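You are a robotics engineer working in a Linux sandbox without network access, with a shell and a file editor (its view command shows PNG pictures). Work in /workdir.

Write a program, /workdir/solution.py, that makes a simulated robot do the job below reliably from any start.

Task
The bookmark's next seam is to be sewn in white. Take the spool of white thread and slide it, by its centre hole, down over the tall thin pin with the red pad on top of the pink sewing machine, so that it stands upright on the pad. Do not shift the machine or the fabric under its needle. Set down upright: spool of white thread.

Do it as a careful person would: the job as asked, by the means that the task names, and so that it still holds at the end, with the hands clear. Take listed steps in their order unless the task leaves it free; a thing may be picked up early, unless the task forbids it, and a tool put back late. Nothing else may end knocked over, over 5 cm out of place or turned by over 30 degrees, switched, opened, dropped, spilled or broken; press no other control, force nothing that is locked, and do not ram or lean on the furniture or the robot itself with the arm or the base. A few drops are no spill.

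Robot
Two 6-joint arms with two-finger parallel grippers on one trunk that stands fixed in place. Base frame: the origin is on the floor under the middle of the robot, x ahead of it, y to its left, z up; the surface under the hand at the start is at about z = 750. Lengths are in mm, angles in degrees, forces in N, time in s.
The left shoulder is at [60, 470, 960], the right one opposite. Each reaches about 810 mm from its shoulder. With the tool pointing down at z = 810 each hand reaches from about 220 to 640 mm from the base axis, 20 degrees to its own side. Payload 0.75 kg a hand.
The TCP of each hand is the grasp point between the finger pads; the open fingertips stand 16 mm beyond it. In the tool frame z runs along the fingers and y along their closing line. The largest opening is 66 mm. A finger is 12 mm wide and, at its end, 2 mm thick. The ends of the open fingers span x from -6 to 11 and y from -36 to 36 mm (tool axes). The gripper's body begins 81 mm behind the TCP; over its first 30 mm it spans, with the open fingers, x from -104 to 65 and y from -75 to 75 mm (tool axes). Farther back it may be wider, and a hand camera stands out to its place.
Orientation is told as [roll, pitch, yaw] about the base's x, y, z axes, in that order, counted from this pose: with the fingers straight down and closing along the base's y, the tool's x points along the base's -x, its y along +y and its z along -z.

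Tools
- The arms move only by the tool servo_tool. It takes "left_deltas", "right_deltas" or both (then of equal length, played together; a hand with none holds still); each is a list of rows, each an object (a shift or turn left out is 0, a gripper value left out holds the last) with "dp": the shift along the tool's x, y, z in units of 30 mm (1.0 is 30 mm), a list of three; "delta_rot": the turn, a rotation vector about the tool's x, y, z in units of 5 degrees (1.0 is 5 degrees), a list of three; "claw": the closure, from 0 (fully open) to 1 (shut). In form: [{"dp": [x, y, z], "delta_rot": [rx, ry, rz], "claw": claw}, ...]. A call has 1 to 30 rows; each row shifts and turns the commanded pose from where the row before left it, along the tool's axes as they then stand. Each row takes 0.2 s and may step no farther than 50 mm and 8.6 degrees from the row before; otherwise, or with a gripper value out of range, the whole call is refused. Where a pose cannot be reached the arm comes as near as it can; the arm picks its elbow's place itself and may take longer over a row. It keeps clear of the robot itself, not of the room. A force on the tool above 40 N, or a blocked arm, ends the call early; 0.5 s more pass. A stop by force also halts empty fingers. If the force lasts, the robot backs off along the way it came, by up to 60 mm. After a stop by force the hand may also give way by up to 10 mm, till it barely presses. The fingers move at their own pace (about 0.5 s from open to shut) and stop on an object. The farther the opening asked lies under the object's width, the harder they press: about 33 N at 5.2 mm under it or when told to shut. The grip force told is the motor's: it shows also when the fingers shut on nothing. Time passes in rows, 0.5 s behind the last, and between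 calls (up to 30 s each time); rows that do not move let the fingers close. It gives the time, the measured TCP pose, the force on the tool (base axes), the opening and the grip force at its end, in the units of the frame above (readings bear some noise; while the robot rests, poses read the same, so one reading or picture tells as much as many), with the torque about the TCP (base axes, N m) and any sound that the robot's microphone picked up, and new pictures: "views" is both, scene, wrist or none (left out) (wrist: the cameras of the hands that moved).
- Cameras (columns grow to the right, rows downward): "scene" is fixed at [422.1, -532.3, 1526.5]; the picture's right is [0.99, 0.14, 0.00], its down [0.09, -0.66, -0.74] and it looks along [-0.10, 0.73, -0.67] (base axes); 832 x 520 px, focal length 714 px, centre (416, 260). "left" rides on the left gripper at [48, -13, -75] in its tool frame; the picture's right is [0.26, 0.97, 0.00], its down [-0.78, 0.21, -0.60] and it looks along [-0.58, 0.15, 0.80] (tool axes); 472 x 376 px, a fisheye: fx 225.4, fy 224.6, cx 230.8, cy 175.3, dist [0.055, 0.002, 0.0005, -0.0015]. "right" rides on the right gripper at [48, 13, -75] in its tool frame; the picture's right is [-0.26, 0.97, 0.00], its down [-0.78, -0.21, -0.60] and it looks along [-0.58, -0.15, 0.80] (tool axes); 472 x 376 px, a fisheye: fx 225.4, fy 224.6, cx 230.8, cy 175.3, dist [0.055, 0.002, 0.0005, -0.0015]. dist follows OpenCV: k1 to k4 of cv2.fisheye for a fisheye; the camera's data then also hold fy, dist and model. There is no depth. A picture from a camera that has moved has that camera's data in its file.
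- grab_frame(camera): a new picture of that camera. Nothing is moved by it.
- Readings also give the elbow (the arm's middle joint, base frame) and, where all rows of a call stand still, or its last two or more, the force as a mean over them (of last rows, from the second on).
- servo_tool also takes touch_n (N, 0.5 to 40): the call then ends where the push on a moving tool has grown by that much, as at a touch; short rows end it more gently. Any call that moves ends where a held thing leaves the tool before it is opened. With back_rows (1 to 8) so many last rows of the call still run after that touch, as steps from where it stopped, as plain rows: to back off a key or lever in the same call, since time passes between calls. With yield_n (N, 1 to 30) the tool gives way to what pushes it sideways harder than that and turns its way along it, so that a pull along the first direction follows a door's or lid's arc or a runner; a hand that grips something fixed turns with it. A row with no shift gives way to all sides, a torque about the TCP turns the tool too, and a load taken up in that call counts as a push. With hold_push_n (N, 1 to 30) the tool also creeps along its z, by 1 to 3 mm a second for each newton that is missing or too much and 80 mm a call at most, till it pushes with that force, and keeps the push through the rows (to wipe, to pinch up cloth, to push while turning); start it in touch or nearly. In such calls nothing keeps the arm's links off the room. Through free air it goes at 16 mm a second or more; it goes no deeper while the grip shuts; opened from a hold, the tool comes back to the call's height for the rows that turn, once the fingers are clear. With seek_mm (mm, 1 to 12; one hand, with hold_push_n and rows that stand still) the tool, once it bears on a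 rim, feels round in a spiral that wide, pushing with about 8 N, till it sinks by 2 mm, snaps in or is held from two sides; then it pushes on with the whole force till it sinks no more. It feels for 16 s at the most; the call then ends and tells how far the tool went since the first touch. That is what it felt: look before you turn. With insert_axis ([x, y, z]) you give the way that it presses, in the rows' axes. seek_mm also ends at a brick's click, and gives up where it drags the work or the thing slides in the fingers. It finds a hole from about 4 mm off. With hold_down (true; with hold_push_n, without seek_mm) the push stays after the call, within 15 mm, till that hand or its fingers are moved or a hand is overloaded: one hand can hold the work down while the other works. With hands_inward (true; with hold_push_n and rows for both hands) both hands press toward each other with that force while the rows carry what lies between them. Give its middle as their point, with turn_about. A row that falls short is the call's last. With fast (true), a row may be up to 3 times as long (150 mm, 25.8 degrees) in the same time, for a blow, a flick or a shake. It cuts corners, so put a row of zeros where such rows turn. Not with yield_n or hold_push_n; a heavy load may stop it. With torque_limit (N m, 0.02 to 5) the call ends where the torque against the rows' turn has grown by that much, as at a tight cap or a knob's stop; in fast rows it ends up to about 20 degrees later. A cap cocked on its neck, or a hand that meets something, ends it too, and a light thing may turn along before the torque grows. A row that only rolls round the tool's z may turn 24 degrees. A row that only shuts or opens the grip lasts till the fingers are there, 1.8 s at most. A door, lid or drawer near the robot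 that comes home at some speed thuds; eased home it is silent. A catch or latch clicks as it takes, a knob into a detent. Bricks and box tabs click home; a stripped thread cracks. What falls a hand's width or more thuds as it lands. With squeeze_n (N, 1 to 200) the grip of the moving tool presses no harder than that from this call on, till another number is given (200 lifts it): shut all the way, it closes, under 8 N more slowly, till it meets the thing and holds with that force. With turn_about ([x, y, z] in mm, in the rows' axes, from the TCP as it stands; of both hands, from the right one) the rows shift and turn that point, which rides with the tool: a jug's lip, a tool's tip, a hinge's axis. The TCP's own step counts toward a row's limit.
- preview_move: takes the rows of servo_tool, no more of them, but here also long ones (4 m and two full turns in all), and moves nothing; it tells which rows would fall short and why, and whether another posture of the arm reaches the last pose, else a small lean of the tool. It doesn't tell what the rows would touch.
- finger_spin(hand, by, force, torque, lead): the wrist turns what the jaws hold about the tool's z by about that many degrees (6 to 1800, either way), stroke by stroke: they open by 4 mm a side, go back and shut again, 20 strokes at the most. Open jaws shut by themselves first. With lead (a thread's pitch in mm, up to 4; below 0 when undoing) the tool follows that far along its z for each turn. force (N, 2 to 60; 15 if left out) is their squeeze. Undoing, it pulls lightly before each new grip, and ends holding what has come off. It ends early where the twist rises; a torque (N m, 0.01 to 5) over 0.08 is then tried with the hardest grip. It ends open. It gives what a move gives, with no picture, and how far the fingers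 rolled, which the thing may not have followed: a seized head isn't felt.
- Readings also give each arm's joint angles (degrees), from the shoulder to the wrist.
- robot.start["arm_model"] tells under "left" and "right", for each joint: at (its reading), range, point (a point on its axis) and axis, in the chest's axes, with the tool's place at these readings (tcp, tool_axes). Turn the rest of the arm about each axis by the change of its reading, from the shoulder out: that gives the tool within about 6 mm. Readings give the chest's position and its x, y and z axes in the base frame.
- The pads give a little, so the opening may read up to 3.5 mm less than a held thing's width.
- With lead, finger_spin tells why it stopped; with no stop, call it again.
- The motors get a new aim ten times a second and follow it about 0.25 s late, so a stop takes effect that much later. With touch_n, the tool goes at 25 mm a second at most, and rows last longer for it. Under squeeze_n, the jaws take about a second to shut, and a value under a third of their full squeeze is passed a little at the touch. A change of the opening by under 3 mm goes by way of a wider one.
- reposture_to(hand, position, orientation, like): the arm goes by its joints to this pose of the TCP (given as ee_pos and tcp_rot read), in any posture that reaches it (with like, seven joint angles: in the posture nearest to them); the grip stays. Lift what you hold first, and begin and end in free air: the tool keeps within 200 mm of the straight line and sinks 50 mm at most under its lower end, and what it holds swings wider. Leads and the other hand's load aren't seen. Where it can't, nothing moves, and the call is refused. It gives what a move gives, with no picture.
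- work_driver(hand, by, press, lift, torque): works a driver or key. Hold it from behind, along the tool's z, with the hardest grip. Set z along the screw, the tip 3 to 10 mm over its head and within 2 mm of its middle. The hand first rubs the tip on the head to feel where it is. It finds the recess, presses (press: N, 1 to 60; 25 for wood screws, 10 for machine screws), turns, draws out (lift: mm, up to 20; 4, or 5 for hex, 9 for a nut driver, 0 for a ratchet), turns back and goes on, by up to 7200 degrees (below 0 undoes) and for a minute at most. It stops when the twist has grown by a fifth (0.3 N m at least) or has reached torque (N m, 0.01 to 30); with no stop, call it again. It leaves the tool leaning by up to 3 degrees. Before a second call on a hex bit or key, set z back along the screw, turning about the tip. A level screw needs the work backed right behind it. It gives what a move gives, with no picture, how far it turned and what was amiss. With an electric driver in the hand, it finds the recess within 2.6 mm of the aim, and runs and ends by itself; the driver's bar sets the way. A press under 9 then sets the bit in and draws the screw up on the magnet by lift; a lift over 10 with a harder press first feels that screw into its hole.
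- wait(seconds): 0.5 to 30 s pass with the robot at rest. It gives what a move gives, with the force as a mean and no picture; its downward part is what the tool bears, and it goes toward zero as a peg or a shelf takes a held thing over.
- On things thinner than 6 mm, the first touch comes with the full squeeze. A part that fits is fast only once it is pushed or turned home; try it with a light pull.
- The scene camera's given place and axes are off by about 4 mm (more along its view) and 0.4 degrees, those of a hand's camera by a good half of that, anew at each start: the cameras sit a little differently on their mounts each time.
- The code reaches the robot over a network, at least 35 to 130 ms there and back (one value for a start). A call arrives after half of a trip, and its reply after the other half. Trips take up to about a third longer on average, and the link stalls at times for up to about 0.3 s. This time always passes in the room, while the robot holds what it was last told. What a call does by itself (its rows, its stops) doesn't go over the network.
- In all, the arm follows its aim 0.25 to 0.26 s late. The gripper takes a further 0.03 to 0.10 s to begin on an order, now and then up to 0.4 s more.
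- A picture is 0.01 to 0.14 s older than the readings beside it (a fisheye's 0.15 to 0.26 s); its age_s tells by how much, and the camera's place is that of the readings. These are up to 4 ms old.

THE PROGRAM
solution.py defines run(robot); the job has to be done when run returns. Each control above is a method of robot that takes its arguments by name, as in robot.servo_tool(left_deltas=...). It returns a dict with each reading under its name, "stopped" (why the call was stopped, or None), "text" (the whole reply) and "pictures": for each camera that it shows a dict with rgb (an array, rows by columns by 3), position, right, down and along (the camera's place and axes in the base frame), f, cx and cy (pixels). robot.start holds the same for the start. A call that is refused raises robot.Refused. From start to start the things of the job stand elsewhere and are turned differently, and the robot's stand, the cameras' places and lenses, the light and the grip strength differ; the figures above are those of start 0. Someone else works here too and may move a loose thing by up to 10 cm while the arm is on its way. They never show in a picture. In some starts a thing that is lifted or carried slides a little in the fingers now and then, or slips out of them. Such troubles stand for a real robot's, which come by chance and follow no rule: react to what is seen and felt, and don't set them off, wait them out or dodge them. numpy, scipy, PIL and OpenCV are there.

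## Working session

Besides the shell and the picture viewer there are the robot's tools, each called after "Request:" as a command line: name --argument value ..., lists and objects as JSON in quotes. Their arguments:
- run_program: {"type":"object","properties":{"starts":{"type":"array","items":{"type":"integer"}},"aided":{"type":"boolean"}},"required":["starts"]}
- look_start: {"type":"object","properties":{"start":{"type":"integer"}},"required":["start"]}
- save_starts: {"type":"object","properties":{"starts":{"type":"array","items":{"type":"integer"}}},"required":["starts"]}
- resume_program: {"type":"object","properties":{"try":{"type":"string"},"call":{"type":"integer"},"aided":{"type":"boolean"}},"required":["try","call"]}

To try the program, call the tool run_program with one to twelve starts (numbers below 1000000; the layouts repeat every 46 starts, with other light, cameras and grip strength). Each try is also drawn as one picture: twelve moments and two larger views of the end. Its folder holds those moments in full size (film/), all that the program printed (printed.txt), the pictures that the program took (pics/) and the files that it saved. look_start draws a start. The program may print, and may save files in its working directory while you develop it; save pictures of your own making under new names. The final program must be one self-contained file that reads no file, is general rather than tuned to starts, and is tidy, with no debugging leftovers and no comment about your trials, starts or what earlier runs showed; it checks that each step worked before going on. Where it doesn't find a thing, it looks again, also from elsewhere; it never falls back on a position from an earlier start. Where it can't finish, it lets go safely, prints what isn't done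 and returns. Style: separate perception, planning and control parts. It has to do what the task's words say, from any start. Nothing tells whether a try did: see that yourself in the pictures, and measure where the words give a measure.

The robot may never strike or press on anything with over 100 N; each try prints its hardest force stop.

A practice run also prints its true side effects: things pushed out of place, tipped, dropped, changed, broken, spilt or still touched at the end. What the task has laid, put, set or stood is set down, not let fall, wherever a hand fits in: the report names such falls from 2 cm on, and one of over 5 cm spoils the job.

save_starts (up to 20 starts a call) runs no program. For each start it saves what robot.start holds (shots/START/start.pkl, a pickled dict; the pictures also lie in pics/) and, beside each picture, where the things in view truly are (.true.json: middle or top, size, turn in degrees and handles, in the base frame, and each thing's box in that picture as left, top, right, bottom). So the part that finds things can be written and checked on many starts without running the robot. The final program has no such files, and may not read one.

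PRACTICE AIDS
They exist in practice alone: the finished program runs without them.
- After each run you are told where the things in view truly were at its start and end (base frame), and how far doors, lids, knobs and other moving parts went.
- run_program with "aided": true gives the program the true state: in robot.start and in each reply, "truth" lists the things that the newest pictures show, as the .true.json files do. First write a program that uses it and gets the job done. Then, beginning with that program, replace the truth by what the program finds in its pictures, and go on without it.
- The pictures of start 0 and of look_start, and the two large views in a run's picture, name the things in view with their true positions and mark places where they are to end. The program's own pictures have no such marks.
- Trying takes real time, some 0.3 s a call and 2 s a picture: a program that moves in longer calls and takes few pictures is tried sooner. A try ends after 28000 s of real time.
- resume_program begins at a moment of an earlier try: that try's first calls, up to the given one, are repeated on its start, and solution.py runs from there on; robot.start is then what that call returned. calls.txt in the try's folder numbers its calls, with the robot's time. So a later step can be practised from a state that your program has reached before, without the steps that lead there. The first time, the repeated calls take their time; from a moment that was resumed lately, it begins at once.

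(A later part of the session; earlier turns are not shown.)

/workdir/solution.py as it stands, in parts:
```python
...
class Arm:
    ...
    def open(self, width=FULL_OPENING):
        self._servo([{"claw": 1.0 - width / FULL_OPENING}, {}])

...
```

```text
truly, at the start (base frame, mm): spool of white thread middle [236.0, -52.0, 771.0], turned -94.0 degrees; spool pin top [522.0, 60.0, 969.0], turned -90.0 degrees; thread tension knob middle [466.0, 100.0, 924.0], turned to 135.0 degrees (shut 0.0, open 270.0); spindle cap middle [467.0, 51.0, 925.0], turned -90.0 degrees; top thread bobbin middle [475.0, 51.0, 924.0], turned -90.0 degrees; sewing light button middle [485.0, 8.0, 930.0], slid to -0.0 (shut 0.0, open 2.0); bobbin winder spindle middle [522.0, 18.0, 974.0], turned to -0.0 degrees (shut 0.0, open 360.0); handwheel middle [516.0, -43.0, 908.0], turned to -0.0 degrees (shut 0.0, open 360.0); start and stop button middle [471.0, 0.0, 854.0], slid to -0.0 (shut 0.0, open 2.0); sewing machine middle [514.0, 79.0, 879.0], turned -90.0 degrees; bobbin cover middle [484.0, 130.0, 802.0], slid to 0.0 (shut 0.0, open 34.0); presser foot lever middle [558.0, 127.0, 859.0], turned to -0.0 degrees (shut 0.0, open 75.0); presser foot middle [525.0, 129.0, 820.0], slid to 0.5 (shut 0.0, open 7.0); lint brush middle [441.0, -116.0, 754.0], turned -82.0 degrees; dotted fabric piece middle [511.0, 164.0, 802.0], its own corners [[467.0, 205.0, 795.0], [467.0, 123.0, 804.0], [555.0, 123.0, 804.0], [554.0, 204.0, 790.0]], 96% lying open; floral fabric piece middle [512.0, 165.0, 800.0], its own corners [[468.0, 204.0, 788.0], [468.0, 124.0, 803.0], [556.0, 124.0, 803.0], [556.0, 205.0, 789.0]], 98% lying open
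truly, at the end (base frame, mm): spool of white thread middle [522.0, 61.0, 990.0], turned 6.0 degrees; spool pin top [522.0, 60.0, 969.0], turned -90.0 degrees; thread take-up lever middle [488.0, 117.0, 941.0], turned to 0.4 degrees (shut 0.0, open 60.0); thread tension knob middle [466.0, 100.0, 924.0], turned to 135.0 degrees (shut 0.0, open 270.0); spindle cap middle [467.0, 51.0, 925.0], turned -90.0 degrees; top thread bobbin middle [475.0, 51.0, 924.0], turned -90.0 degrees; checked cotton middle [545.0, -425.0, 764.0], its own corners [[462.0, -322.0, 768.0], [459.0, -516.0, 763.0], [616.0, -523.0, 763.0], [619.0, -329.0, 764.0]], 100% lying open; dotted fabric piece middle [511.0, 164.0, 802.0], its own corners [[467.0, 205.0, 794.0], [467.0, 123.0, 804.0], [555.0, 123.0, 804.0], [554.0, 204.0, 790.0]], 98% lying open; floral fabric piece middle [512.0, 165.0, 800.0], its own corners [[468.0, 204.0, 788.0], [468.0, 124.0, 803.0], [556.0, 124.0, 803.0], [556.0, 205.0, 789.0]], 98% lying open; wool pressing mat middle [540.0, -420.0, 756.0], turned -90.0 degrees; presser foot lever middle [558.0, 128.0, 859.0], turned to -0.0 degrees (shut 0.0, open 75.0); bobbin winder spindle middle [522.0, 18.0, 974.0], turned to -0.0 degrees (shut 0.0, open 360.0); bobbin cover middle [485.0, 130.0, 802.0], slid to -0.0 (shut 0.0, open 34.0); handwheel middle [516.0, -43.0, 908.0], turned to -0.0 degrees (shut 0.0, open 360.0); presser foot middle [525.0, 129.0, 820.0], slid to 0.5 (shut 0.0, open 7.0); sewing light button middle [485.0, 8.0, 930.0], slid to -0.0 (shut 0.0, open 2.0)
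truly, parts that move: thread tension knob turns from 0 (shut) to 270 (open) degrees: 135 at the start, 135 to 135 on the way, 135 at the end; sewing light button slides from 0 (shut) to 2 (open) mm: -0 at the start, -0 to -0 on the way, -0 at the end; bobbin winder spindle turns from 0 (shut) to 360 (open) degrees: -0 at the start, -0 to -0 on the way, -0 at the end; handwheel turns from 0 (shut) to 360 (open) degrees: -0 at the start, -0 to -0 on the way, -0 at the end; start and stop button slides from 0 (shut) to 2 (open) mm: -0 at the start, -0 to -0 on the way, -0 at the end; bobbin cover slides from 0 (shut) to 34 (open) mm: 0 at the start, 0 to 0 on the way, -0 at the end; presser foot lever turns from 0 (shut) to 75 (open) degrees: -0 at the start, -0 to -0 on the way, -0 at the end; presser foot slides from 0 (shut) to 7 (open) mm: 0.5 at the start, 0.5 to 0.5 on the way, 0.5 at the end
Trying again: the spool has slid in the fingers
Done: the spool of white thread stands on the pad, over the pin.

start 1040: the program ran to its end; ended at 108 s after 117 calls; force stops 0; side effects: none; picture: runs/028_start1040/film.png
truly, at the start (base frame, mm): spool of white thread middle [373.0, -100.0, 771.0], turned -59.0 degrees; spool pin top [522.0, 10.0, 969.0], turned -90.0 degrees; thread tension knob middle [466.0, 50.0, 924.0], turned to 135.0 degrees (shut 0.0, open 270.0); spindle cap middle [467.0, 1.0, 925.0], turned -90.0 degrees; top thread bobbin middle [475.0, 1.0, 924.0], turned -90.0 degrees; bobbin winder spindle middle [522.0, -32.0, 974.0], turned to -0.0 degrees (shut 0.0, open 360.0); handwheel middle [516.0, -93.0, 908.0], turned to -0.0 degrees (shut 0.0, open 360.0); start and stop button middle [471.0, -50.0, 854.0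], slid to -0.0 (shut 0.0, open 2.0); sewing machine middle [514.0, 29.0, 879.0], turned -90.0 degrees; bobbin cover middle [485.0, 80.0, 802.0], slid to 0.0 (shut 0.0, open 34.0); presser foot lever middle [558.0, 77.0, 859.0], turned to -0.0 degrees (shut 0.0, open 75.0); presser foot middle [525.0, 79.0, 820.0], slid to 0.5 (shut 0.0, open 7.0); dotted fabric piece middle [511.0, 114.0, 802.0], its own corners [[467.0, 155.0, 795.0], [467.0, 73.0, 804.0], [555.0, 73.0, 804.0], [555.0, 154.0, 790.0]], 96% lying open; floral fabric piece middle [512.0, 115.0, 800.0], its own corners [[468.0, 154.0, 788.0], [468.0, 74.0, 803.0], [556.0, 74.0, 803.0], [556.0, 154.0, 789.0]], 98% lying open; lint brush middle [441.0, -166.0, 754.0], turned -82.0 degrees
truly, at the end (base frame, mm): spool of white thread middle [522.0, 9.0, 990.0], turned -38.0 degrees; spool pin top [522.0, 10.0, 969.0], turned -90.0 degrees; thread take-up lever middle [488.0, 67.0, 942.0], turned to 0.1 degrees (shut 0.0, open 60.0); handwheel middle [516.0, -93.0, 908.0], turned to -0.0 degrees (shut 0.0, open 360.0); thread tension knob middle [466.0, 50.0, 924.0], turned to 135.0 degrees (shut 0.0, open 270.0); sewing light button middle [485.0, -42.0, 930.0], slid to -0.0 (shut 0.0, open 2.0); speed switch middle [478.0, -51.0, 905.0], slid to 0.0 (shut 0.0, open 10.0); bobbin winder spindle middle [522.0, -32.0, 974.0], turned to -0.0 degrees (shut 0.0, open 360.0); checked cotton middle [545.0, -475.0, 764.0], its own corners [[462.0, -372.0, 768.0], [459.0, -566.0, 763.0], [616.0, -573.0, 763.0], [619.0, -379.0, 764.0]], 100% lying open; lint brush middle [441.0, -166.0, 754.0], turned -82.0 degrees; wool pressing mat middle [540.0, -470.0, 756.0], turned -90.0 degrees; spindle cap middle [467.0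, 1.0, 925.0], turned -90.0 degrees; start and stop button middle [471.0, -50.0, 854.0], slid to -0.0 (shut 0.0, open 2.0); top thread bobbin middle [475.0, 1.0, 924.0], turned -90.0 degrees; pin dish middle [580.0, 380.0, 756.0], turned -90.0 degrees
truly, parts that move: thread tension knob turns from 0 (shut) to 270 (open) degrees: 135 at the start, 135 to 135 on the way, 135 at the end; bobbin winder spindle turns from 0 (shut) to 360 (open) degrees: -0 at the start, -0 to -0 on the way, -0 at the end; handwheel turns from 0 (shut) to 360 (open) degrees: -0 at the start, -0 to -0 on the way, -0 at the end; start and stop button slides from 0 (shut) to 2 (open) mm: -0 at the start, -0 to -0 on the way, -0 at the end; bobbin cover slides from 0 (shut) to 34 (open) mm: 0 at the start, 0 to 0 on the way, 0 at the end; presser foot lever turns from 0 (shut) to 75 (open) degrees: -0 at the start, -0 to -0 on the way, -0 at the end; presser foot slides from 0 (shut) to 7 (open) mm: 0.5 at the start, 0.5 to 0.5 on the way, 0.5 at the end; needle bar slides from 0 (shut) to 15 (open) mm: 0.1 at the start, 0.1 to 0.1 on the way, 0.1 at the end
Done: the spool of white thread stands on the pad, over the pin.

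start 1041: the program ran to its end; ended at 155 s after 168 calls; force stops 0; side effects: none; picture: runs/028_start1041/film.png
truly, at the start (base frame, mm): spool of white thread middle [273.0, -32.0, 771.0], turned -174.0 degrees; spool pin top [472.0, 10.0, 969.0], turned -90.0 degrees; thread tension knob middle [416.0, 50.0, 924.0], turned to 135.0 degrees (shut 0.0, open 270.0); sewing light button middle [435.0, -42.0, 930.0], slid to -0.0 (shut 0.0, open 2.0); bobbin winder spindle middle [472.0, -32.0, 974.0], turned to -0.0 degrees (shut 0.0, open 360.0); spindle cap middle [417.0, 1.0, 925.0], turned -90.0 degrees; speed switch middle [428.0, -51.0, 905.0], slid to 0.0 (shut 0.0, open 10.0); top thread bobbin middle [425.0, 1.0, 924.0], turned -90.0 degrees; handwheel middle [466.0, -93.0, 908.0], turned to -0.0 degrees (shut 0.0, open 360.0); start and stop button middle [421.0, -50.0, 854.0], slid to -0.0 (shut 0.0, open 2.0); needle bar middle [470.0, 79.0, 854.0], slid to 0.1 (shut 0.0, open 15.0); bobbin cover middle [435.0, 80.0, 802.0], slid to 0.0 (shut 0.0, open 34.0); sewing machine middle [464.0, 29.0, 879.0], turned -90.0 degrees; presser foot middle [475.0, 79.0, 820.0], slid to 0.5 (shut 0.0, open 7.0); dotted fabric piece middle [461.0, 114.0, 802.0], its own corners [[417.0, 155.0, 795.0], [417.0, 73.0, 804.0], [505.0, 73.0, 804.0], [505.0, 154.0, 790.0]], 96% lying open; floral fabric piece middle [462.0, 115.0, 800.0], its own corners [[418.0, 154.0, 788.0], [418.0, 74.0, 803.0], [506.0, 74.0, 803.0], [506.0, 154.0, 789.0]], 98% lying open
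truly, at the end (base frame, mm): spool of white thread middle [472.0, 9.0, 990.0], turned 108.0 degrees; spool pin top [473.0, 10.0, 969.0], turned -91.0 degrees; thread take-up lever middle [440.0, 68.0, 941.0], turned to 0.4 degrees (shut 0.0, open 60.0); handwheel middle [465.0, -93.0, 908.0], turned to -0.0 degrees (shut 0.0, open 360.0); thread tension knob middle [417.0, 50.0, 924.0], turned to 135.0 degrees (shut 0.0, open 270.0); sewing light button middle [435.0, -42.0, 930.0], slid to -0.0 (shut 0.0, open 2.0); bobbin winder spindle middle [472.0, -32.0, 974.0], turned to -0.0 degrees (shut 0.0, open 360.0); speed switch middle [429.0, -51.0, 905.0], slid to 0.0 (shut 0.0, open 10.0); checked cotton middle [495.0, -475.0, 764.0], its own corners [[412.0, -372.0, 768.0], [409.0, -566.0, 763.0], [566.0, -573.0, 763.0], [569.0, -379.0, 764.0]], 100% lying open; wool pressing mat middle [490.0, -470.0, 756.0], turned -90.0 degrees; pin dish middle [530.0, 380.0, 756.0], turned -90.0 degrees; needle bar middle [472.0, 79.0, 854.0], slid to 0.3 (shut 0.0, open 15.0); lint brush middle [391.0, -166.0, 754.0], turned -82.0 degrees; start and stop button middle [421.0, -50.0, 854.0], slid to -0.0 (shut 0.0, open 2.0); spindle cap middle [417.0, 1.0, 925.0], turned -91.0 degrees; top thread bobbin middle [426.0, 1.0, 924.0], turned -91.0 degrees
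truly, parts that move: thread tension knob turns from 0 (shut) to 270 (open) degrees: 135 at the start, 135 to 135 on the way, 135 at the end; sewing light button slides from 0 (shut) to 2 (open) mm: -0 at the start, -0 to -0 on the way, -0 at the end; bobbin winder spindle turns from 0 (shut) to 360 (open) degrees: -0 at the start, -0 to -0 on the way, -0 at the end; speed switch slides from 0 (shut) to 10 (open) mm: 0 at the start, 0 to 0 on the way, 0 at the end; handwheel turns from 0 (shut) to 360 (open) degrees: -0 at the start, -0 to -0 on the way, -0 at the end; start and stop button slides from 0 (shut) to 2 (open) mm: -0 at the start, -0 to -0 on the way, -0 at the end; needle bar slides from 0 (shut) to 15 (open) mm: 0.1 at the start, -0.1 to 0.6 on the way, 0.3 at the end; bobbin cover slides from 0 (shut) to 34 (open) mm: 0 at the start, 0 to 0 on the way, 0 at the end
Trying again: the spool is no longer where it was
Done: the spool of white thread stands on the pad, over the pin.

start 1042: the program ran to its end; ended at 119 s after 137 calls; force stops 0; side effects: none; picture: runs/028_start1042/film.png
truly, at the start (base frame, mm): spool of white thread middle [346.0, -106.0, 771.0], turned -87.0 degrees; spool pin top [522.0, 110.0, 969.0], turned -90.0 degrees; spindle cap middle [467.0, 101.0, 925.0], turned -90.0 degrees; thread tension knob middle [466.0, 150.0, 924.0], turned to 135.0 degrees (shut 0.0, open 270.0); top thread bobbin middle [475.0, 101.0, 924.0], turned -90.0 degrees; sewing light button middle [485.0, 58.0, 930.0], slid to -0.0 (shut 0.0, open 2.0); bobbin winder spindle middle [522.0, 68.0, 974.0], turned to -0.0 degrees (shut 0.0, open 360.0); speed switch middle [478.0, 49.0, 905.0], slid to 0.0 (shut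 0.0, open 10.0); start and stop button middle [471.0, 50.0, 854.0], slid to -0.0 (shut 0.0, open 2.0); handwheel middle [516.0, 7.0, 908.0], turned to -0.0 degrees (shut 0.0, open 360.0); sewing machine middle [514.0, 129.0, 879.0], turned -90.0 degrees; bobbin cover middle [485.0, 180.0, 802.0], slid to 0.0 (shut 0.0, open 34.0); presser foot lever middle [558.0, 177.0, 859.0], turned to -0.0 degrees (shut 0.0, open 75.0); presser foot middle [525.0, 179.0, 820.0], slid to 0.5 (shut 0.0, open 7.0); lint brush middle [441.0, -66.0, 754.0], turned -82.0 degrees; dotted fabric piece middle [511.0, 214.0, 802.0], its own corners [[467.0, 255.0, 795.0], [467.0, 173.0, 804.0], [555.0, 173.0, 804.0], [555.0, 254.0, 790.0]], 96% lying open
truly, at the end (base frame, mm): spool of white thread middle [523.0, 109.0, 990.0], turned -59.0 degrees; spool pin top [522.0, 110.0, 969.0], turned -90.0 degrees; thread take-up lever middle [489.0, 167.0, 941.0], turned to 0.3 degrees (shut 0.0, open 60.0); thread tension knob middle [467.0, 150.0, 924.0], turned to 135.0 degrees (shut 0.0, open 270.0); spindle cap middle [467.0, 101.0, 925.0], turned -90.0 degrees; top thread bobbin middle [475.0, 100.0, 924.0], turned -90.0 degrees; bobbin winder spindle middle [522.0, 68.0, 974.0], turned to -0.0 degrees (shut 0.0, open 360.0); sewing light button middle [485.0, 58.0, 930.0], slid to -0.0 (shut 0.0, open 2.0); presser foot lever middle [559.0, 177.0, 859.0], turned to -0.0 degrees (shut 0.0, open 75.0); dotted fabric piece middle [511.0, 214.0, 801.0], its own corners [[468.0, 255.0, 794.0], [467.0, 173.0, 804.0], [555.0, 173.0, 804.0], [555.0, 253.0, 788.0]], 96% lying open; floral fabric piece middle [513.0, 215.0, 800.0], its own corners [[469.0, 254.0, 788.0], [469.0, 174.0, 803.0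], [556.0, 174.0, 803.0], [557.0, 254.0, 787.0]], 98% lying open; bobbin cover middle [485.0, 179.0, 802.0], slid to 0.0 (shut 0.0, open 34.0); presser foot middle [526.0, 178.0, 820.0], slid to 0.5 (shut 0.0, open 7.0); speed switch middle [479.0, 49.0, 905.0], slid to 0.0 (shut 0.0, open 10.0); checked cotton middle [545.0, -375.0, 764.0], its own corners [[462.0, -272.0, 768.0], [459.0, -466.0, 763.0], [616.0, -473.0, 763.0], [619.0, -279.0, 764.0]], 100% lying open; wool pressing mat middle [540.0, -370.0, 756.0], turned -90.0 degrees
truly, parts that move: thread tension knob turns from 0 (shut) to 270 (open) degrees: 135 at the start, 135 to 135 on the way, 135 at the end; sewing light button slides from 0 (shut) to 2 (open) mm: -0 at the start, -0 to -0 on the way, -0 at the end; bobbin winder spindle turns from 0 (shut) to 360 (open) degrees: -0 at the start, -0 to -0 on the way, -0 at the end; speed switch slides from 0 (shut) to 10 (open) mm: 0 at the start, 0 to 0 on the way, 0 at the end; start and stop button slides from 0 (shut) to 2 (open) mm: -0 at the start, -0 to -0 on the way, -0 at the end; handwheel turns from 0 (shut) to 360 (open) degrees: -0 at the start, -0 to -0 on the way, -0 at the end; bobbin cover slides from 0 (shut) to 34 (open) mm: 0 at the start, 0 to 0 on the way, 0 at the end; presser foot lever turns from 0 (shut) to 75 (open) degrees: -0 at the start, -0 to -0 on the way, -0 at the end
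Done: the spool of white thread stands on the pad, over the pin.

start 1043: the program ran to its end; ended at 111 s after 125 calls; force stops 0; side effects: none; picture: runs/028_start1043/film.png
truly, at the start (base frame, mm): spool of white thread middle [321.0, -6.0, 771.0], turned 179.0 degrees; spool pin top [522.0, 60.0, 969.0], turned -90.0 degrees; thread tension knob middle [466.0, 100.0, 924.0], turned to 135.0 degrees (shut 0.0, open 270.0); spindle cap middle [467.0, 51.0, 925.0], turned -90.0 degrees; top thread bobbin middle [475.0, 51.0, 924.0], turned -90.0 degrees; sewing light button middle [485.0, 8.0, 930.0], slid to -0.0 (shut 0.0, open 2.0); speed switch middle [478.0, -1.0, 905.0], slid to 0.0 (shut 0.0, open 10.0); bobbin winder spindle middle [522.0, 18.0, 974.0], turned to -0.0 degrees (shut 0.0, open 360.0); handwheel middle [516.0, -43.0, 908.0], turned to -0.0 degrees (shut 0.0, open 360.0); start and stop button middle [471.0, 0.0, 854.0], slid to -0.0 (shut 0.0, open 2.0); lint brush middle [441.0, -116.0, 754.0], turned -82.0 degrees; sewing machine middle [514.0, 79.0, 879.0], turned -90.0 degrees; bobbin cover middle [484.0, 130.0, 802.0], slid to 0.0 (shut 0.0, open 34.0); presser foot lever middle [558.0, 127.0, 859.0], turned to -0.0 degrees (shut 0.0, open 75.0); presser foot middle [525.0, 129.0, 820.0], slid to 0.5 (shut 0.0, open 7.0); dotted fabric piece middle [511.0, 164.0, 802.0], its own corners [[467.0, 205.0, 795.0], [467.0, 123.0, 804.0], [555.0, 123.0, 804.0], [554.0, 204.0, 790.0]], 96% lying open
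truly, at the end (base frame, mm): spool of white thread middle [522.0, 60.0, 990.0], turned -158.0 degrees; spool pin top [522.0, 60.0, 969.0], turned -90.0 degrees; thread take-up lever middle [488.0, 117.0, 942.0], turned to 0.2 degrees (shut 0.0, open 60.0); thread tension knob middle [466.0, 100.0, 924.0], turned to 135.0 degrees (shut 0.0, open 270.0); spindle cap middle [467.0, 51.0, 925.0], turned -90.0 degrees; top thread bobbin middle [475.0, 51.0, 924.0], turned -90.0 degrees; checked cotton middle [545.0, -425.0, 764.0], its own corners [[462.0, -322.0, 768.0], [459.0, -516.0, 763.0], [616.0, -523.0, 763.0], [619.0, -329.0, 764.0]], 100% lying open; wool pressing mat middle [540.0, -420.0, 756.0], turned -90.0 degrees; dotted fabric piece middle [511.0, 164.0, 802.0], its own corners [[467.0, 205.0, 794.0], [467.0, 123.0, 804.0], [555.0, 123.0, 804.0], [555.0, 204.0, 790.0]], 96% lying open; floral fabric piece middle [512.0, 165.0, 800.0], its own corners [[468.0, 204.0, 788.0], [468.0, 124.0, 803.0], [556.0, 124.0, 803.0], [556.0, 205.0, 788.0]], 98% lying open; presser foot lever middle [558.0, 127.0, 859.0], turned to -0.0 degrees (shut 0.0, open 75.0); bobbin winder spindle middle [522.0, 18.0, 974.0], turned to -0.0 degrees (shut 0.0, open 360.0); bobbin cover middle [485.0, 130.0, 802.0], slid to 0.0 (shut 0.0, open 34.0); presser foot middle [525.0, 129.0, 820.0], slid to 0.5 (shut 0.0, open 7.0); sewing light button middle [485.0, 8.0, 930.0], slid to -0.0 (shut 0.0, open 2.0)
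truly, parts that move: thread tension knob turns from 0 (shut) to 270 (open) degrees: 135 at the start, 135 to 135 on the way, 135 at the end; sewing light button slides from 0 (shut) to 2 (open) mm: -0 at the start, -0 to -0 on the way, -0 at the end; speed switch slides from 0 (shut) to 10 (open) mm: 0 at the start, 0 to 0 on the way, 0 at the end; bobbin winder spindle turns from 0 (shut) to 360 (open) degrees: -0 at the start, -0 to -0 on the way, -0 at the end; handwheel turns from 0 (shut) to 360 (open) degrees: -0 at the start, -0 to -0 on the way, -0 at the end; start and stop button slides from 0 (shut) to 2 (open) mm: -0 at the start, -0 to -0 on the way, -0 at the end; bobbin cover slides from 0 (shut) to 34 (open) mm: 0 at the start, 0 to 0 on the way, 0 at the end; presser foot lever turns from 0 (shut) to 75 (open) degrees: -0 at the start, -0 to -0 on the way, -0 at the end
Done: the spool of white thread stands on the pad, over the pin.

start 1044: the program ran to its end; ended at 167 s after 168 calls; force stops 0; side effects: none; picture: runs/028_start1044/film.png
truly, at the start (base frame, mm): spool of white thread middle [299.0, -120.0, 771.0], turned 85.0 degrees; spool pin top [572.0, 10.0, 969.0], turned -90.0 degrees; thread tension knob middle [516.0, 50.0, 924.0], turned to 135.0 degrees (shut 0.0, open 270.0); spindle cap middle [517.0, 1.0, 925.0], turned -90.0 degrees; top thread bobbin middle [525.0, 1.0, 924.0], turned -90.0 degrees; sewing light button middle [535.0, -42.0, 930.0], slid to -0.0 (shut 0.0, open 2.0); bobbin winder spindle middle [572.0, -32.0, 974.0], turned to -0.0 degrees (shut 0.0, open 360.0); speed switch middle [528.0, -51.0, 905.0], slid to 0.0 (shut 0.0, open 10.0); handwheel middle [566.0, -93.0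, 908.0], turned to -0.0 degrees (shut 0.0, open 360.0); start and stop button middle [521.0, -50.0, 854.0], slid to -0.0 (shut 0.0, open 2.0); bobbin cover middle [535.0, 80.0, 802.0], slid to 0.0 (shut 0.0, open 34.0); sewing machine middle [564.0, 29.0, 879.0], turned -90.0 degrees; presser foot lever middle [608.0, 77.0, 859.0], turned to -0.0 degrees (shut 0.0, open 75.0); presser foot middle [575.0, 79.0, 820.0], slid to 0.5 (shut 0.0, open 7.0); dotted fabric piece middle [561.0, 114.0, 802.0], its own corners [[517.0, 155.0, 795.0], [517.0, 73.0, 804.0], [605.0, 73.0, 804.0], [605.0, 154.0, 790.0]], 96% lying open; lint brush middle [491.0, -166.0, 754.0], turned -82.0 degrees
truly, at the end (base frame, mm): spool of white thread middle [574.0, 11.0, 990.0], turned 32.0 degrees; spool pin top [574.0, 11.0, 969.0], turned -89.0 degrees; thread take-up lever middle [539.0, 68.0, 941.0], turned to 0.5 degrees (shut 0.0, open 60.0); thread tension knob middle [517.0, 50.0, 924.0], turned to 135.0 degrees (shut 0.0, open 270.0)
truly, parts that move: thread tension knob turns from 0 (shut) to 270 (open) degrees: 135 at the start, 135 to 135 on the way, 135 at the end; sewing light button slides from 0 (shut) to 2 (open) mm: -0 at the start, -0 to -0 on the way, -0 at the end; bobbin winder spindle turns from 0 (shut) to 360 (open) degrees: -0 at the start, -0 to -0 on the way, -0 at the end; speed switch slides from 0 (shut) to 10 (open) mm: 0 at the start, 0 to 0 on the way, 0 at the end; handwheel turns from 0 (shut) to 360 (open) degrees: -0 at the start, -0 to -0 on the way, -0 at the end; start and stop button slides from 0 (shut) to 2 (open) mm: -0 at the start, -0 to -0 on the way, -0 at the end; bobbin cover slides from 0 (shut) to 34 (open) mm: 0 at the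 start, 0 to 0 on the way, 0 at the end; presser foot lever turns from 0 (shut) to 75 (open) degrees: -0 at the start, -0 to -0 on the way, -0 at the end
Trying again: the left arm can't go that way
Done: the spool of white thread stands on the pad, over the pin.

start 1045: the program ran to its end; ended at 110 s after 117 calls; force stops 0; side effects: none; picture: runs/028_start1045/film.png
truly, at the start (base frame, mm): spool of white thread middle [305.0, -41.0, 771.0], turned 95.0 degrees; spool pin top [622.0, 60.0, 969.0], turned -90.0 degrees; thread tension knob middle [566.0, 100.0, 924.0], turned to 135.0 degrees (shut 0.0, open 270.0); spindle cap middle [567.0, 51.0, 925.0], turned -90.0 degrees; top thread bobbin middle [575.0, 51.0, 924.0], turned -90.0 degrees; sewing light button middle [585.0, 8.0, 930.0], slid to -0.0 (shut 0.0, open 2.0); speed switch middle [578.0, -1.0, 905.0], slid to 0.0 (shut 0.0, open 10.0); bobbin winder spindle middle [622.0, 18.0, 974.0], turned to -0.0 degrees (shut 0.0, open 360.0); start and stop button middle [571.0, 0.0, 854.0], slid to -0.0 (shut 0.0, open 2.0); handwheel middle [616.0, -43.0, 908.0], turned to -0.0 degrees (shut 0.0, open 360.0); bobbin cover middle [585.0, 130.0, 802.0], slid to 0.0 (shut 0.0, open 34.0); lint brush middle [541.0, -116.0, 754.0], turned -82.0 degrees; sewing machine middle [614.0, 79.0, 879.0], turned -90.0 degrees
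truly, at the end (base frame, mm): spool of white thread middle [622.0, 59.0, 990.0], turned 134.0 degrees; spool pin top [622.0, 60.0, 969.0], turned -90.0 degrees; thread take-up lever middle [588.0, 117.0, 942.0], turned to 0.2 degrees (shut 0.0, open 60.0); thread tension knob middle [566.0, 100.0, 924.0], turned to 135.0 degrees (shut 0.0, open 270.0); spindle cap middle [567.0, 51.0, 925.0], turned -90.0 degrees
truly, parts that move: thread tension knob turns from 0 (shut) to 270 (open) degrees: 135 at the start, 135 to 135 on the way, 135 at the end; sewing light button slides from 0 (shut) to 2 (open) mm: -0 at the start, -0 to -0 on the way, -0 at the end; speed switch slides from 0 (shut) to 10 (open) mm: 0 at the start, 0 to 0 on the way, 0 at the end; bobbin winder spindle turns from 0 (shut) to 360 (open) degrees: -0 at the start, -0 to -0 on the way, -0 at the end; start and stop button slides from 0 (shut) to 2 (open) mm: -0 at the start, -0 to -0 on the way, -0 at the end; handwheel turns from 0 (shut) to 360 (open) degrees: -0 at the start, -0 to -0 on the way, -0 at the end; bobbin cover slides from 0 (shut) to 34 (open) mm: 0 at the start, 0 to 0 on the way, 0 at the end; presser foot slides from 0 (shut) to 7 (open) mm: 0.5 at the start, 0.5 to 0.5 on the way, 0.5 at the end
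Done: the spool of white thread stands on the pad, over the pin.

start 1046: the program ran to its end; ended at 151 s after 157 calls; force stops 0; side effects: none; picture: runs/028_start1046/film.png
truly, at the start (base frame, mm): spool of white thread middle [280.0, -24.0, 771.0], turned 163.0 degrees; spool pin top [522.0, 60.0, 969.0], turned -90.0 degrees; sewing light button middle [485.0, 8.0, 930.0], slid to -0.0 (shut 0.0, open 2.0); spindle cap middle [467.0, 51.0, 925.0], turned -90.0 degrees; bobbin winder spindle middle [522.0, 18.0, 974.0], turned to -0.0 degrees (shut 0.0, open 360.0); top thread bobbin middle [475.0, 51.0, 924.0], turned -90.0 degrees; thread tension knob middle [466.0, 100.0, 924.0], turned to 135.0 degrees (shut 0.0, open 270.0); handwheel middle [516.0, -43.0, 908.0], turned to -0.0 degrees (shut 0.0, open 360.0); start and stop button middle [471.0, 0.0, 854.0], slid to -0.0 (shut 0.0, open 2.0); sewing machine middle [514.0, 79.0, 879.0], turned -90.0 degrees; lint brush middle [441.0, -116.0, 754.0], turned -82.0 degrees; bobbin cover middle [484.0, 130.0, 802.0], slid to 0.0 (shut 0.0, open 34.0); presser foot lever middle [558.0, 127.0, 859.0], turned to -0.0 degrees (shut 0.0, open 75.0); presser foot middle [525.0, 129.0, 820.0], slid to 0.5 (shut 0.0, open 7.0); dotted fabric piece middle [511.0, 164.0, 802.0], its own corners [[467.0, 205.0, 795.0], [467.0, 123.0, 804.0], [555.0, 123.0, 804.0], [554.0, 204.0, 790.0]], 96% lying open
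truly, at the end (base frame, mm): spool of white thread middle [521.0, 60.0, 990.0], turned -176.0 degrees; spool pin top [522.0, 60.0, 969.0], turned -90.0 degrees; thread take-up lever middle [488.0, 117.0, 942.0], turned to 0.2 degrees (shut 0.0, open 60.0); thread tension knob middle [466.0, 100.0, 924.0], turned to 135.0 degrees (shut 0.0, open 270.0); spindle cap middle [467.0, 51.0, 925.0], turned -90.0 degrees; top thread bobbin middle [475.0, 51.0, 924.0], turned -90.0 degrees; checked cotton middle [545.0, -425.0, 764.0], its own corners [[462.0, -322.0, 768.0], [459.0, -516.0, 763.0], [616.0, -523.0, 763.0], [619.0, -329.0, 764.0]], 100% lying open; wool pressing mat middle [540.0, -420.0, 756.0], turned -90.0 degrees; dotted fabric piece middle [511.0, 164.0, 802.0], its own corners [[467.0, 205.0, 794.0], [467.0, 123.0, 804.0], [555.0, 123.0, 804.0], [554.0, 204.0, 789.0]], 98% lying open; presser foot lever middle [558.0, 128.0, 859.0], turned to -0.0 degrees (shut 0.0, open 75.0); bobbin winder spindle middle [522.0, 18.0, 974.0], turned to -0.0 degrees (shut 0.0, open 360.0); bobbin cover middle [485.0, 130.0, 802.0], slid to 0.0 (shut 0.0, open 34.0); presser foot middle [525.0, 129.0, 820.0], slid to 0.5 (shut 0.0, open 7.0); handwheel middle [516.0, -43.0, 908.0], turned to -0.0 degrees (shut 0.0, open 360.0); sewing light button middle [485.0, 8.0, 930.0], slid to -0.0 (shut 0.0, open 2.0)
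truly, parts that move: sewing light button slides from 0 (shut) to 2 (open) mm: -0 at the start, -0 to -0 on the way, -0 at the end; bobbin winder spindle turns from 0 (shut) to 360 (open) degrees: -0 at the start, -0 to -0 on the way, -0 at the end; thread tension knob turns from 0 (shut) to 270 (open) degrees: 135 at the start, 135 to 135 on the way, 135 at the end; handwheel turns from 0 (shut) to 360 (open) degrees: -0 at the start, -0 to -0 on the way, -0 at the end; start and stop button slides from 0 (shut) to 2 (open) mm: -0 at the start, -0 to -0 on the way, -0 at the end; bobbin cover slides from 0 (shut) to 34 (open) mm: 0 at the start, 0 to 0 on the way, 0 at the end; presser foot lever turns from 0 (shut) to 75 (open) degrees: -0 at the start, -0 to -0 on the way, -0 at the end; presser foot slides from 0 (shut) to 7 (open) mm: 0.5 at the start, 0.5 to 0.5 on the way, 0.5 at the end
Trying again: the spool is no longer where it was
Done: the spool of white thread stands on the pad, over the pin.
```

```bash
cd /workdir && md5sum solution.py old/final_c.py && wc -l solution.py && python3 -c "import ast;ast.parse(open('solution.py').read());print('ok')" && grep -nE "open\(|pickle|truth|imwrite|\.save\(" solution.py | head
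```

```text
b7ca4d3f2e9675ab169e4d3ba203df58  solution.py
b7ca4d3f2e9675ab169e4d3ba203df58  old/final_c.py
1794 solution.py
ok
1354:    def open(self, width=FULL_OPENING):
1452:        arm.open(46.0)
1683:        arm.open(grasp.opening)
```

Request:
run_program --starts '[1047,1048,1049,1050,1051,1052,1053,1054,1055,1056,1057]'

```text
start 1047: the program ran to its end; ended at 187 s after 197 calls; force stops 0; side effects: none; picture: runs/029_start1047/film.png
truly, at the start (base frame, mm): spool of white thread middle [203.0, -70.0, 771.0], turned -101.0 degrees; spool pin top [522.0, 10.0, 969.0], turned -90.0 degrees; thread tension knob middle [466.0, 50.0, 924.0], turned to 135.0 degrees (shut 0.0, open 270.0); spindle cap middle [467.0, 1.0, 925.0], turned -90.0 degrees; top thread bobbin middle [475.0, 1.0, 924.0], turned -90.0 degrees; bobbin winder spindle middle [522.0, -32.0, 974.0], turned to -0.0 degrees (shut 0.0, open 360.0); handwheel middle [516.0, -93.0, 908.0], turned to -0.0 degrees (shut 0.0, open 360.0); sewing machine middle [514.0, 29.0, 879.0], turned -90.0 degrees; bobbin cover middle [485.0, 80.0, 802.0], slid to 0.0 (shut 0.0, open 34.0); presser foot lever middle [558.0, 77.0, 859.0], turned to -0.0 degrees (shut 0.0, open 75.0); presser foot middle [525.0, 79.0, 820.0], slid to 0.5 (shut 0.0, open 7.0); dotted fabric piece middle [511.0, 114.0, 802.0], its own corners [[467.0, 155.0, 795.0], [467.0, 73.0, 804.0], [555.0, 73.0, 804.0], [555.0, 154.0, 790.0]], 96% lying open; floral fabric piece middle [512.0, 115.0, 800.0], its own corners [[468.0, 154.0, 788.0], [468.0, 74.0, 803.0], [556.0, 74.0, 803.0], [556.0, 154.0, 789.0]], 98% lying open; lint brush middle [441.0, -166.0, 754.0], turned -82.0 degrees
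truly, at the end (base frame, mm): spool of white thread middle [522.0, 10.0, 990.0], turned 150.0 degrees; spool pin top [522.0, 10.0, 969.0], turned -90.0 degrees; thread take-up lever middle [488.0, 67.0, 942.0], turned to 0.1 degrees (shut 0.0, open 60.0); handwheel middle [516.0, -93.0, 908.0], turned to -0.0 degrees (shut 0.0, open 360.0); thread tension knob middle [466.0, 50.0, 924.0], turned to 135.0 degrees (shut 0.0, open 270.0); sewing light button middle [485.0, -42.0, 930.0], slid to -0.0 (shut 0.0, open 2.0); speed switch middle [478.0, -51.0, 905.0], slid to 0.0 (shut 0.0, open 10.0); bobbin winder spindle middle [522.0, -32.0, 974.0], turned to -0.0 degrees (shut 0.0, open 360.0); checked cotton middle [545.0, -475.0, 764.0], its own corners [[462.0, -372.0, 768.0], [459.0, -566.0, 763.0], [616.0, -573.0, 763.0], [619.0, -379.0, 764.0]], 100% lying open; wool pressing mat middle [540.0, -470.0, 756.0], turned -90.0 degrees; lint brush middle [441.0, -166.0, 754.0], turned -82.0 degrees; start and stop button middle [471.0, -50.0, 854.0], slid to -0.0 (shut 0.0, open 2.0); spindle cap middle [467.0, 1.0, 925.0], turned -90.0 degrees; top thread bobbin middle [475.0, 1.0, 924.0], turned -90.0 degrees; pin dish middle [580.0, 380.0, 756.0], turned -90.0 degrees
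truly, parts that move: thread tension knob turns from 0 (shut) to 270 (open) degrees: 135 at the start, 135 to 135 on the way, 135 at the end; bobbin winder spindle turns from 0 (shut) to 360 (open) degrees: -0 at the start, -0 to -0 on the way, -0 at the end; handwheel turns from 0 (shut) to 360 (open) degrees: -0 at the start, -0 to -0 on the way, -0 at the end; bobbin cover slides from 0 (shut) to 34 (open) mm: 0 at the start, 0 to 0 on the way, 0 at the end; presser foot lever turns from 0 (shut) to 75 (open) degrees: -0 at the start, -0 to -0 on the way, -0 at the end; presser foot slides from 0 (shut) to 7 (open) mm: 0.5 at the start, 0.5 to 0.5 on the way, 0.5 at the end; start and stop button slides from 0 (shut) to 2 (open) mm: -0 at the start, -0 to -0 on the way, -0 at the end; needle bar slides from 0 (shut) to 15 (open) mm: 0.1 at the start, 0.1 to 0.1 on the way, 0.1 at the end
Done: the spool of white thread stands on the pad, over the pin.

start 1048: the program ran to its end; ended at 251 s after 214 calls; force stops 0; side effects: none; picture: runs/029_start1048/film.png
truly, at the start (base frame, mm): spool of white thread middle [233.0, -106.0, 771.0], turned 42.0 degrees; spool pin top [447.0, -291.0, 969.0], turned -135.0 degrees; bobbin winder spindle middle [417.0, -321.0, 974.0], turned to -0.0 degrees (shut 0.0, open 360.0); handwheel middle [370.0, -360.0, 908.0], turned to -0.0 degrees (shut 0.0, open 360.0); sewing light button middle [384.0, -302.0, 930.0], slid to -0.0 (shut 0.0, open 2.0); top thread bobbin middle [407.0, -265.0, 924.0], turned -135.0 degrees; spindle cap middle [401.0, -259.0, 925.0], turned -135.0 degrees; thread tension knob middle [435.0, -224.0, 924.0], turned to 135.0 degrees (shut 0.0, open 270.0); start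 and stop button middle [369.0, -298.0, 854.0], slid to -0.0 (shut 0.0, open 2.0); sewing machine middle [455.0, -272.0, 879.0], turned -135.0 degrees; presser foot lever middle [520.0, -269.0, 859.0], turned to -0.0 degrees (shut 0.0, open 75.0); presser foot middle [498.0, -245.0, 820.0], slid to 0.5 (shut 0.0, open 7.0); lint brush middle [265.0, -358.0, 754.0], turned -127.0 degrees; fabric offcut middle [334.0, -550.0, 750.0], its own corners [[331.0, -515.0, 750.0], [305.0, -558.0, 750.0], [337.0, -584.0, 750.0], [363.0, -541.0, 750.0]], 100% lying open; bobbin cover middle [470.0, -216.0, 802.0], slid to 0.0 (shut 0.0, open 34.0); dotted fabric piece middle [513.0, -210.0, 802.0], its own corners [[511.0, -150.0, 795.0], [453.0, -208.0, 804.0], [515.0, -270.0, 804.0], [572.0, -213.0, 790.0]], 96% lying open
truly, at the end (base frame, mm): spool of white thread middle [448.0, -291.0, 990.0], turned 18.0 degrees; spool pin top [447.0, -291.0, 969.0], turned -135.0 degrees; bobbin winder spindle middle [417.0, -321.0, 974.0], turned to -0.0 degrees (shut 0.0, open 360.0); sewing light button middle [384.0, -302.0, 930.0], slid to -0.0 (shut 0.0, open 2.0); handwheel middle [370.0, -360.0, 908.0], turned to -0.0 degrees (shut 0.0, open 360.0); speed switch middle [373.0, -304.0, 905.0], slid to 0.0 (shut 0.0, open 10.0); spindle cap middle [401.0, -259.0, 925.0], turned -135.0 degrees; top thread bobbin middle [407.0, -265.0, 924.0], turned -135.0 degrees; thread tension knob middle [436.0, -224.0, 924.0], turned to 135.0 degrees (shut 0.0, open 270.0); start and stop button middle [369.0, -298.0, 854.0], slid to -0.0 (shut 0.0, open 2.0); sewing machine middle [455.0, -273.0, 879.0], turned -135.0 degrees; presser foot lever middle [520.0, -269.0, 859.0], turned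 to -0.0 degrees (shut 0.0, open 75.0); needle bar middle [494.0, -242.0, 854.0], slid to 0.0 (shut 0.0, open 15.0); presser foot middle [498.0, -245.0, 820.0], slid to 0.5 (shut 0.0, open 7.0); lint brush middle [265.0, -358.0, 754.0], turned -127.0 degrees; bobbin cover middle [470.0, -216.0, 802.0], slid to 0.0 (shut 0.0, open 34.0)
truly, parts that move: bobbin winder spindle turns from 0 (shut) to 360 (open) degrees: -0 at the start, -0 to -0 on the way, -0 at the end; handwheel turns from 0 (shut) to 360 (open) degrees: -0 at the start, -0 to -0 on the way, -0 at the end; sewing light button slides from 0 (shut) to 2 (open) mm: -0 at the start, -0 to -0 on the way, -0 at the end; thread tension knob turns from 0 (shut) to 270 (open) degrees: 135 at the start, 135 to 135 on the way, 135 at the end; start and stop button slides from 0 (shut) to 2 (open) mm: -0 at the start, -0 to -0 on the way, -0 at the end; presser foot lever turns from 0 (shut) to 75 (open) degrees: -0 at the start, -0 to -0 on the way, -0 at the end; presser foot slides from 0 (shut) to 7 (open) mm: 0.5 at the start, 0.5 to 0.6 on the way, 0.5 at the end; bobbin cover slides from 0 (shut) to 34 (open) mm: 0 at the start, 0 to 0 on the way, 0 at the end
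Trying again: the spool has slid in the fingers
Done: the spool of white thread stands on the pad, over the pin.

start 1049: the program ran to its end; ended at 107 s after 131 calls; force stops 0; side effects: none; picture: runs/029_start1049/film.png
truly, at the start (base frame, mm): spool of white thread middle [246.0, 0.0, 771.0], turned 129.0 degrees; spool pin top [572.0, 60.0, 969.0], turned -90.0 degrees; thread tension knob middle [516.0, 100.0, 924.0], turned to 135.0 degrees (shut 0.0, open 270.0); spindle cap middle [517.0, 51.0, 925.0], turned -90.0 degrees; top thread bobbin middle [525.0, 51.0, 924.0], turned -90.0 degrees; bobbin winder spindle middle [572.0, 18.0, 974.0], turned to -0.0 degrees (shut 0.0, open 360.0); handwheel middle [566.0, -43.0, 908.0], turned to -0.0 degrees (shut 0.0, open 360.0); start and stop button middle [521.0, 0.0, 854.0], slid to -0.0 (shut 0.0, open 2.0); bobbin cover middle [535.0, 130.0, 802.0], slid to 0.0 (shut 0.0, open 34.0); sewing machine middle [564.0, 79.0, 879.0], turned -90.0 degrees; lint brush middle [491.0, -116.0, 754.0], turned -82.0 degrees; presser foot middle [575.0, 129.0, 820.0], slid to 0.5 (shut 0.0, open 7.0); dotted fabric piece middle [561.0, 164.0, 802.0], its own corners [[517.0, 205.0, 795.0], [517.0, 123.0, 804.0], [605.0, 123.0, 804.0], [605.0, 204.0, 790.0]], 96% lying open
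truly, at the end (base frame, mm): spool of white thread middle [573.0, 61.0, 990.0], turned -138.0 degrees; spool pin top [572.0, 60.0, 969.0], turned -90.0 degrees; thread take-up lever middle [538.0, 117.0, 942.0], turned to 0.1 degrees (shut 0.0, open 60.0); thread tension knob middle [516.0, 100.0, 924.0], turned to 135.0 degrees (shut 0.0, open 270.0); spindle cap middle [517.0, 51.0, 925.0], turned -90.0 degrees; top thread bobbin middle [525.0, 51.0, 924.0], turned -90.0 degrees; needle bar middle [570.0, 129.0, 854.0], slid to 0.0 (shut 0.0, open 15.0)
truly, parts that move: thread tension knob turns from 0 (shut) to 270 (open) degrees: 135 at the start, 135 to 135 on the way, 135 at the end; bobbin winder spindle turns from 0 (shut) to 360 (open) degrees: -0 at the start, -0 to -0 on the way, -0 at the end; handwheel turns from 0 (shut) to 360 (open) degrees: -0 at the start, -0 to -0 on the way, -0 at the end; start and stop button slides from 0 (shut) to 2 (open) mm: -0 at the start, -0 to -0 on the way, -0 at the end; bobbin cover slides from 0 (shut) to 34 (open) mm: 0 at the start, 0 to 0 on the way, 0 at the end; presser foot slides from 0 (shut) to 7 (open) mm: 0.5 at the start, 0.5 to 0.6 on the way, 0.5 at the end; thread take-up lever turns from 0 (shut) to 60 (open) degrees: 0 at the start, 0 to 0.4 on the way, 0.1 at the end; sewing light button slides from 0 (shut) to 2 (open) mm: -0 at the start, -0 to -0 on the way, -0 at the end
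Done: the spool of white thread stands on the pad, over the pin.

start 1050: the program ran to its end; ended at 210 s after 217 calls; force stops 0; side effects: none; picture: runs/029_start1050/film.png
truly, at the start (base frame, mm): spool of white thread middle [235.0, -106.0, 771.0], turned -48.0 degrees; spool pin top [472.0, 110.0, 969.0], turned -90.0 degrees; thread tension knob middle [416.0, 150.0, 924.0], turned to 135.0 degrees (shut 0.0, open 270.0); spindle cap middle [417.0, 101.0, 925.0], turned -90.0 degrees; top thread bobbin middle [425.0, 101.0, 924.0], turned -90.0 degrees; bobbin winder spindle middle [472.0, 68.0, 974.0], turned to -0.0 degrees (shut 0.0, open 360.0); handwheel middle [466.0, 7.0, 908.0], turned to -0.0 degrees (shut 0.0, open 360.0); start and stop button middle [421.0, 50.0, 854.0], slid to -0.0 (shut 0.0, open 2.0); sewing machine middle [464.0, 129.0, 879.0], turned -90.0 degrees; bobbin cover middle [434.0, 180.0, 802.0], slid to 0.0 (shut 0.0, open 34.0); presser foot middle [475.0, 179.0, 820.0], slid to 0.5 (shut 0.0, open 7.0); dotted fabric piece middle [461.0, 214.0, 802.0], its own corners [[417.0, 255.0, 795.0], [417.0, 173.0, 804.0], [505.0, 173.0, 804.0], [504.0, 254.0, 790.0]], 96% lying open; lint brush middle [391.0, -66.0, 754.0], turned -82.0 degrees
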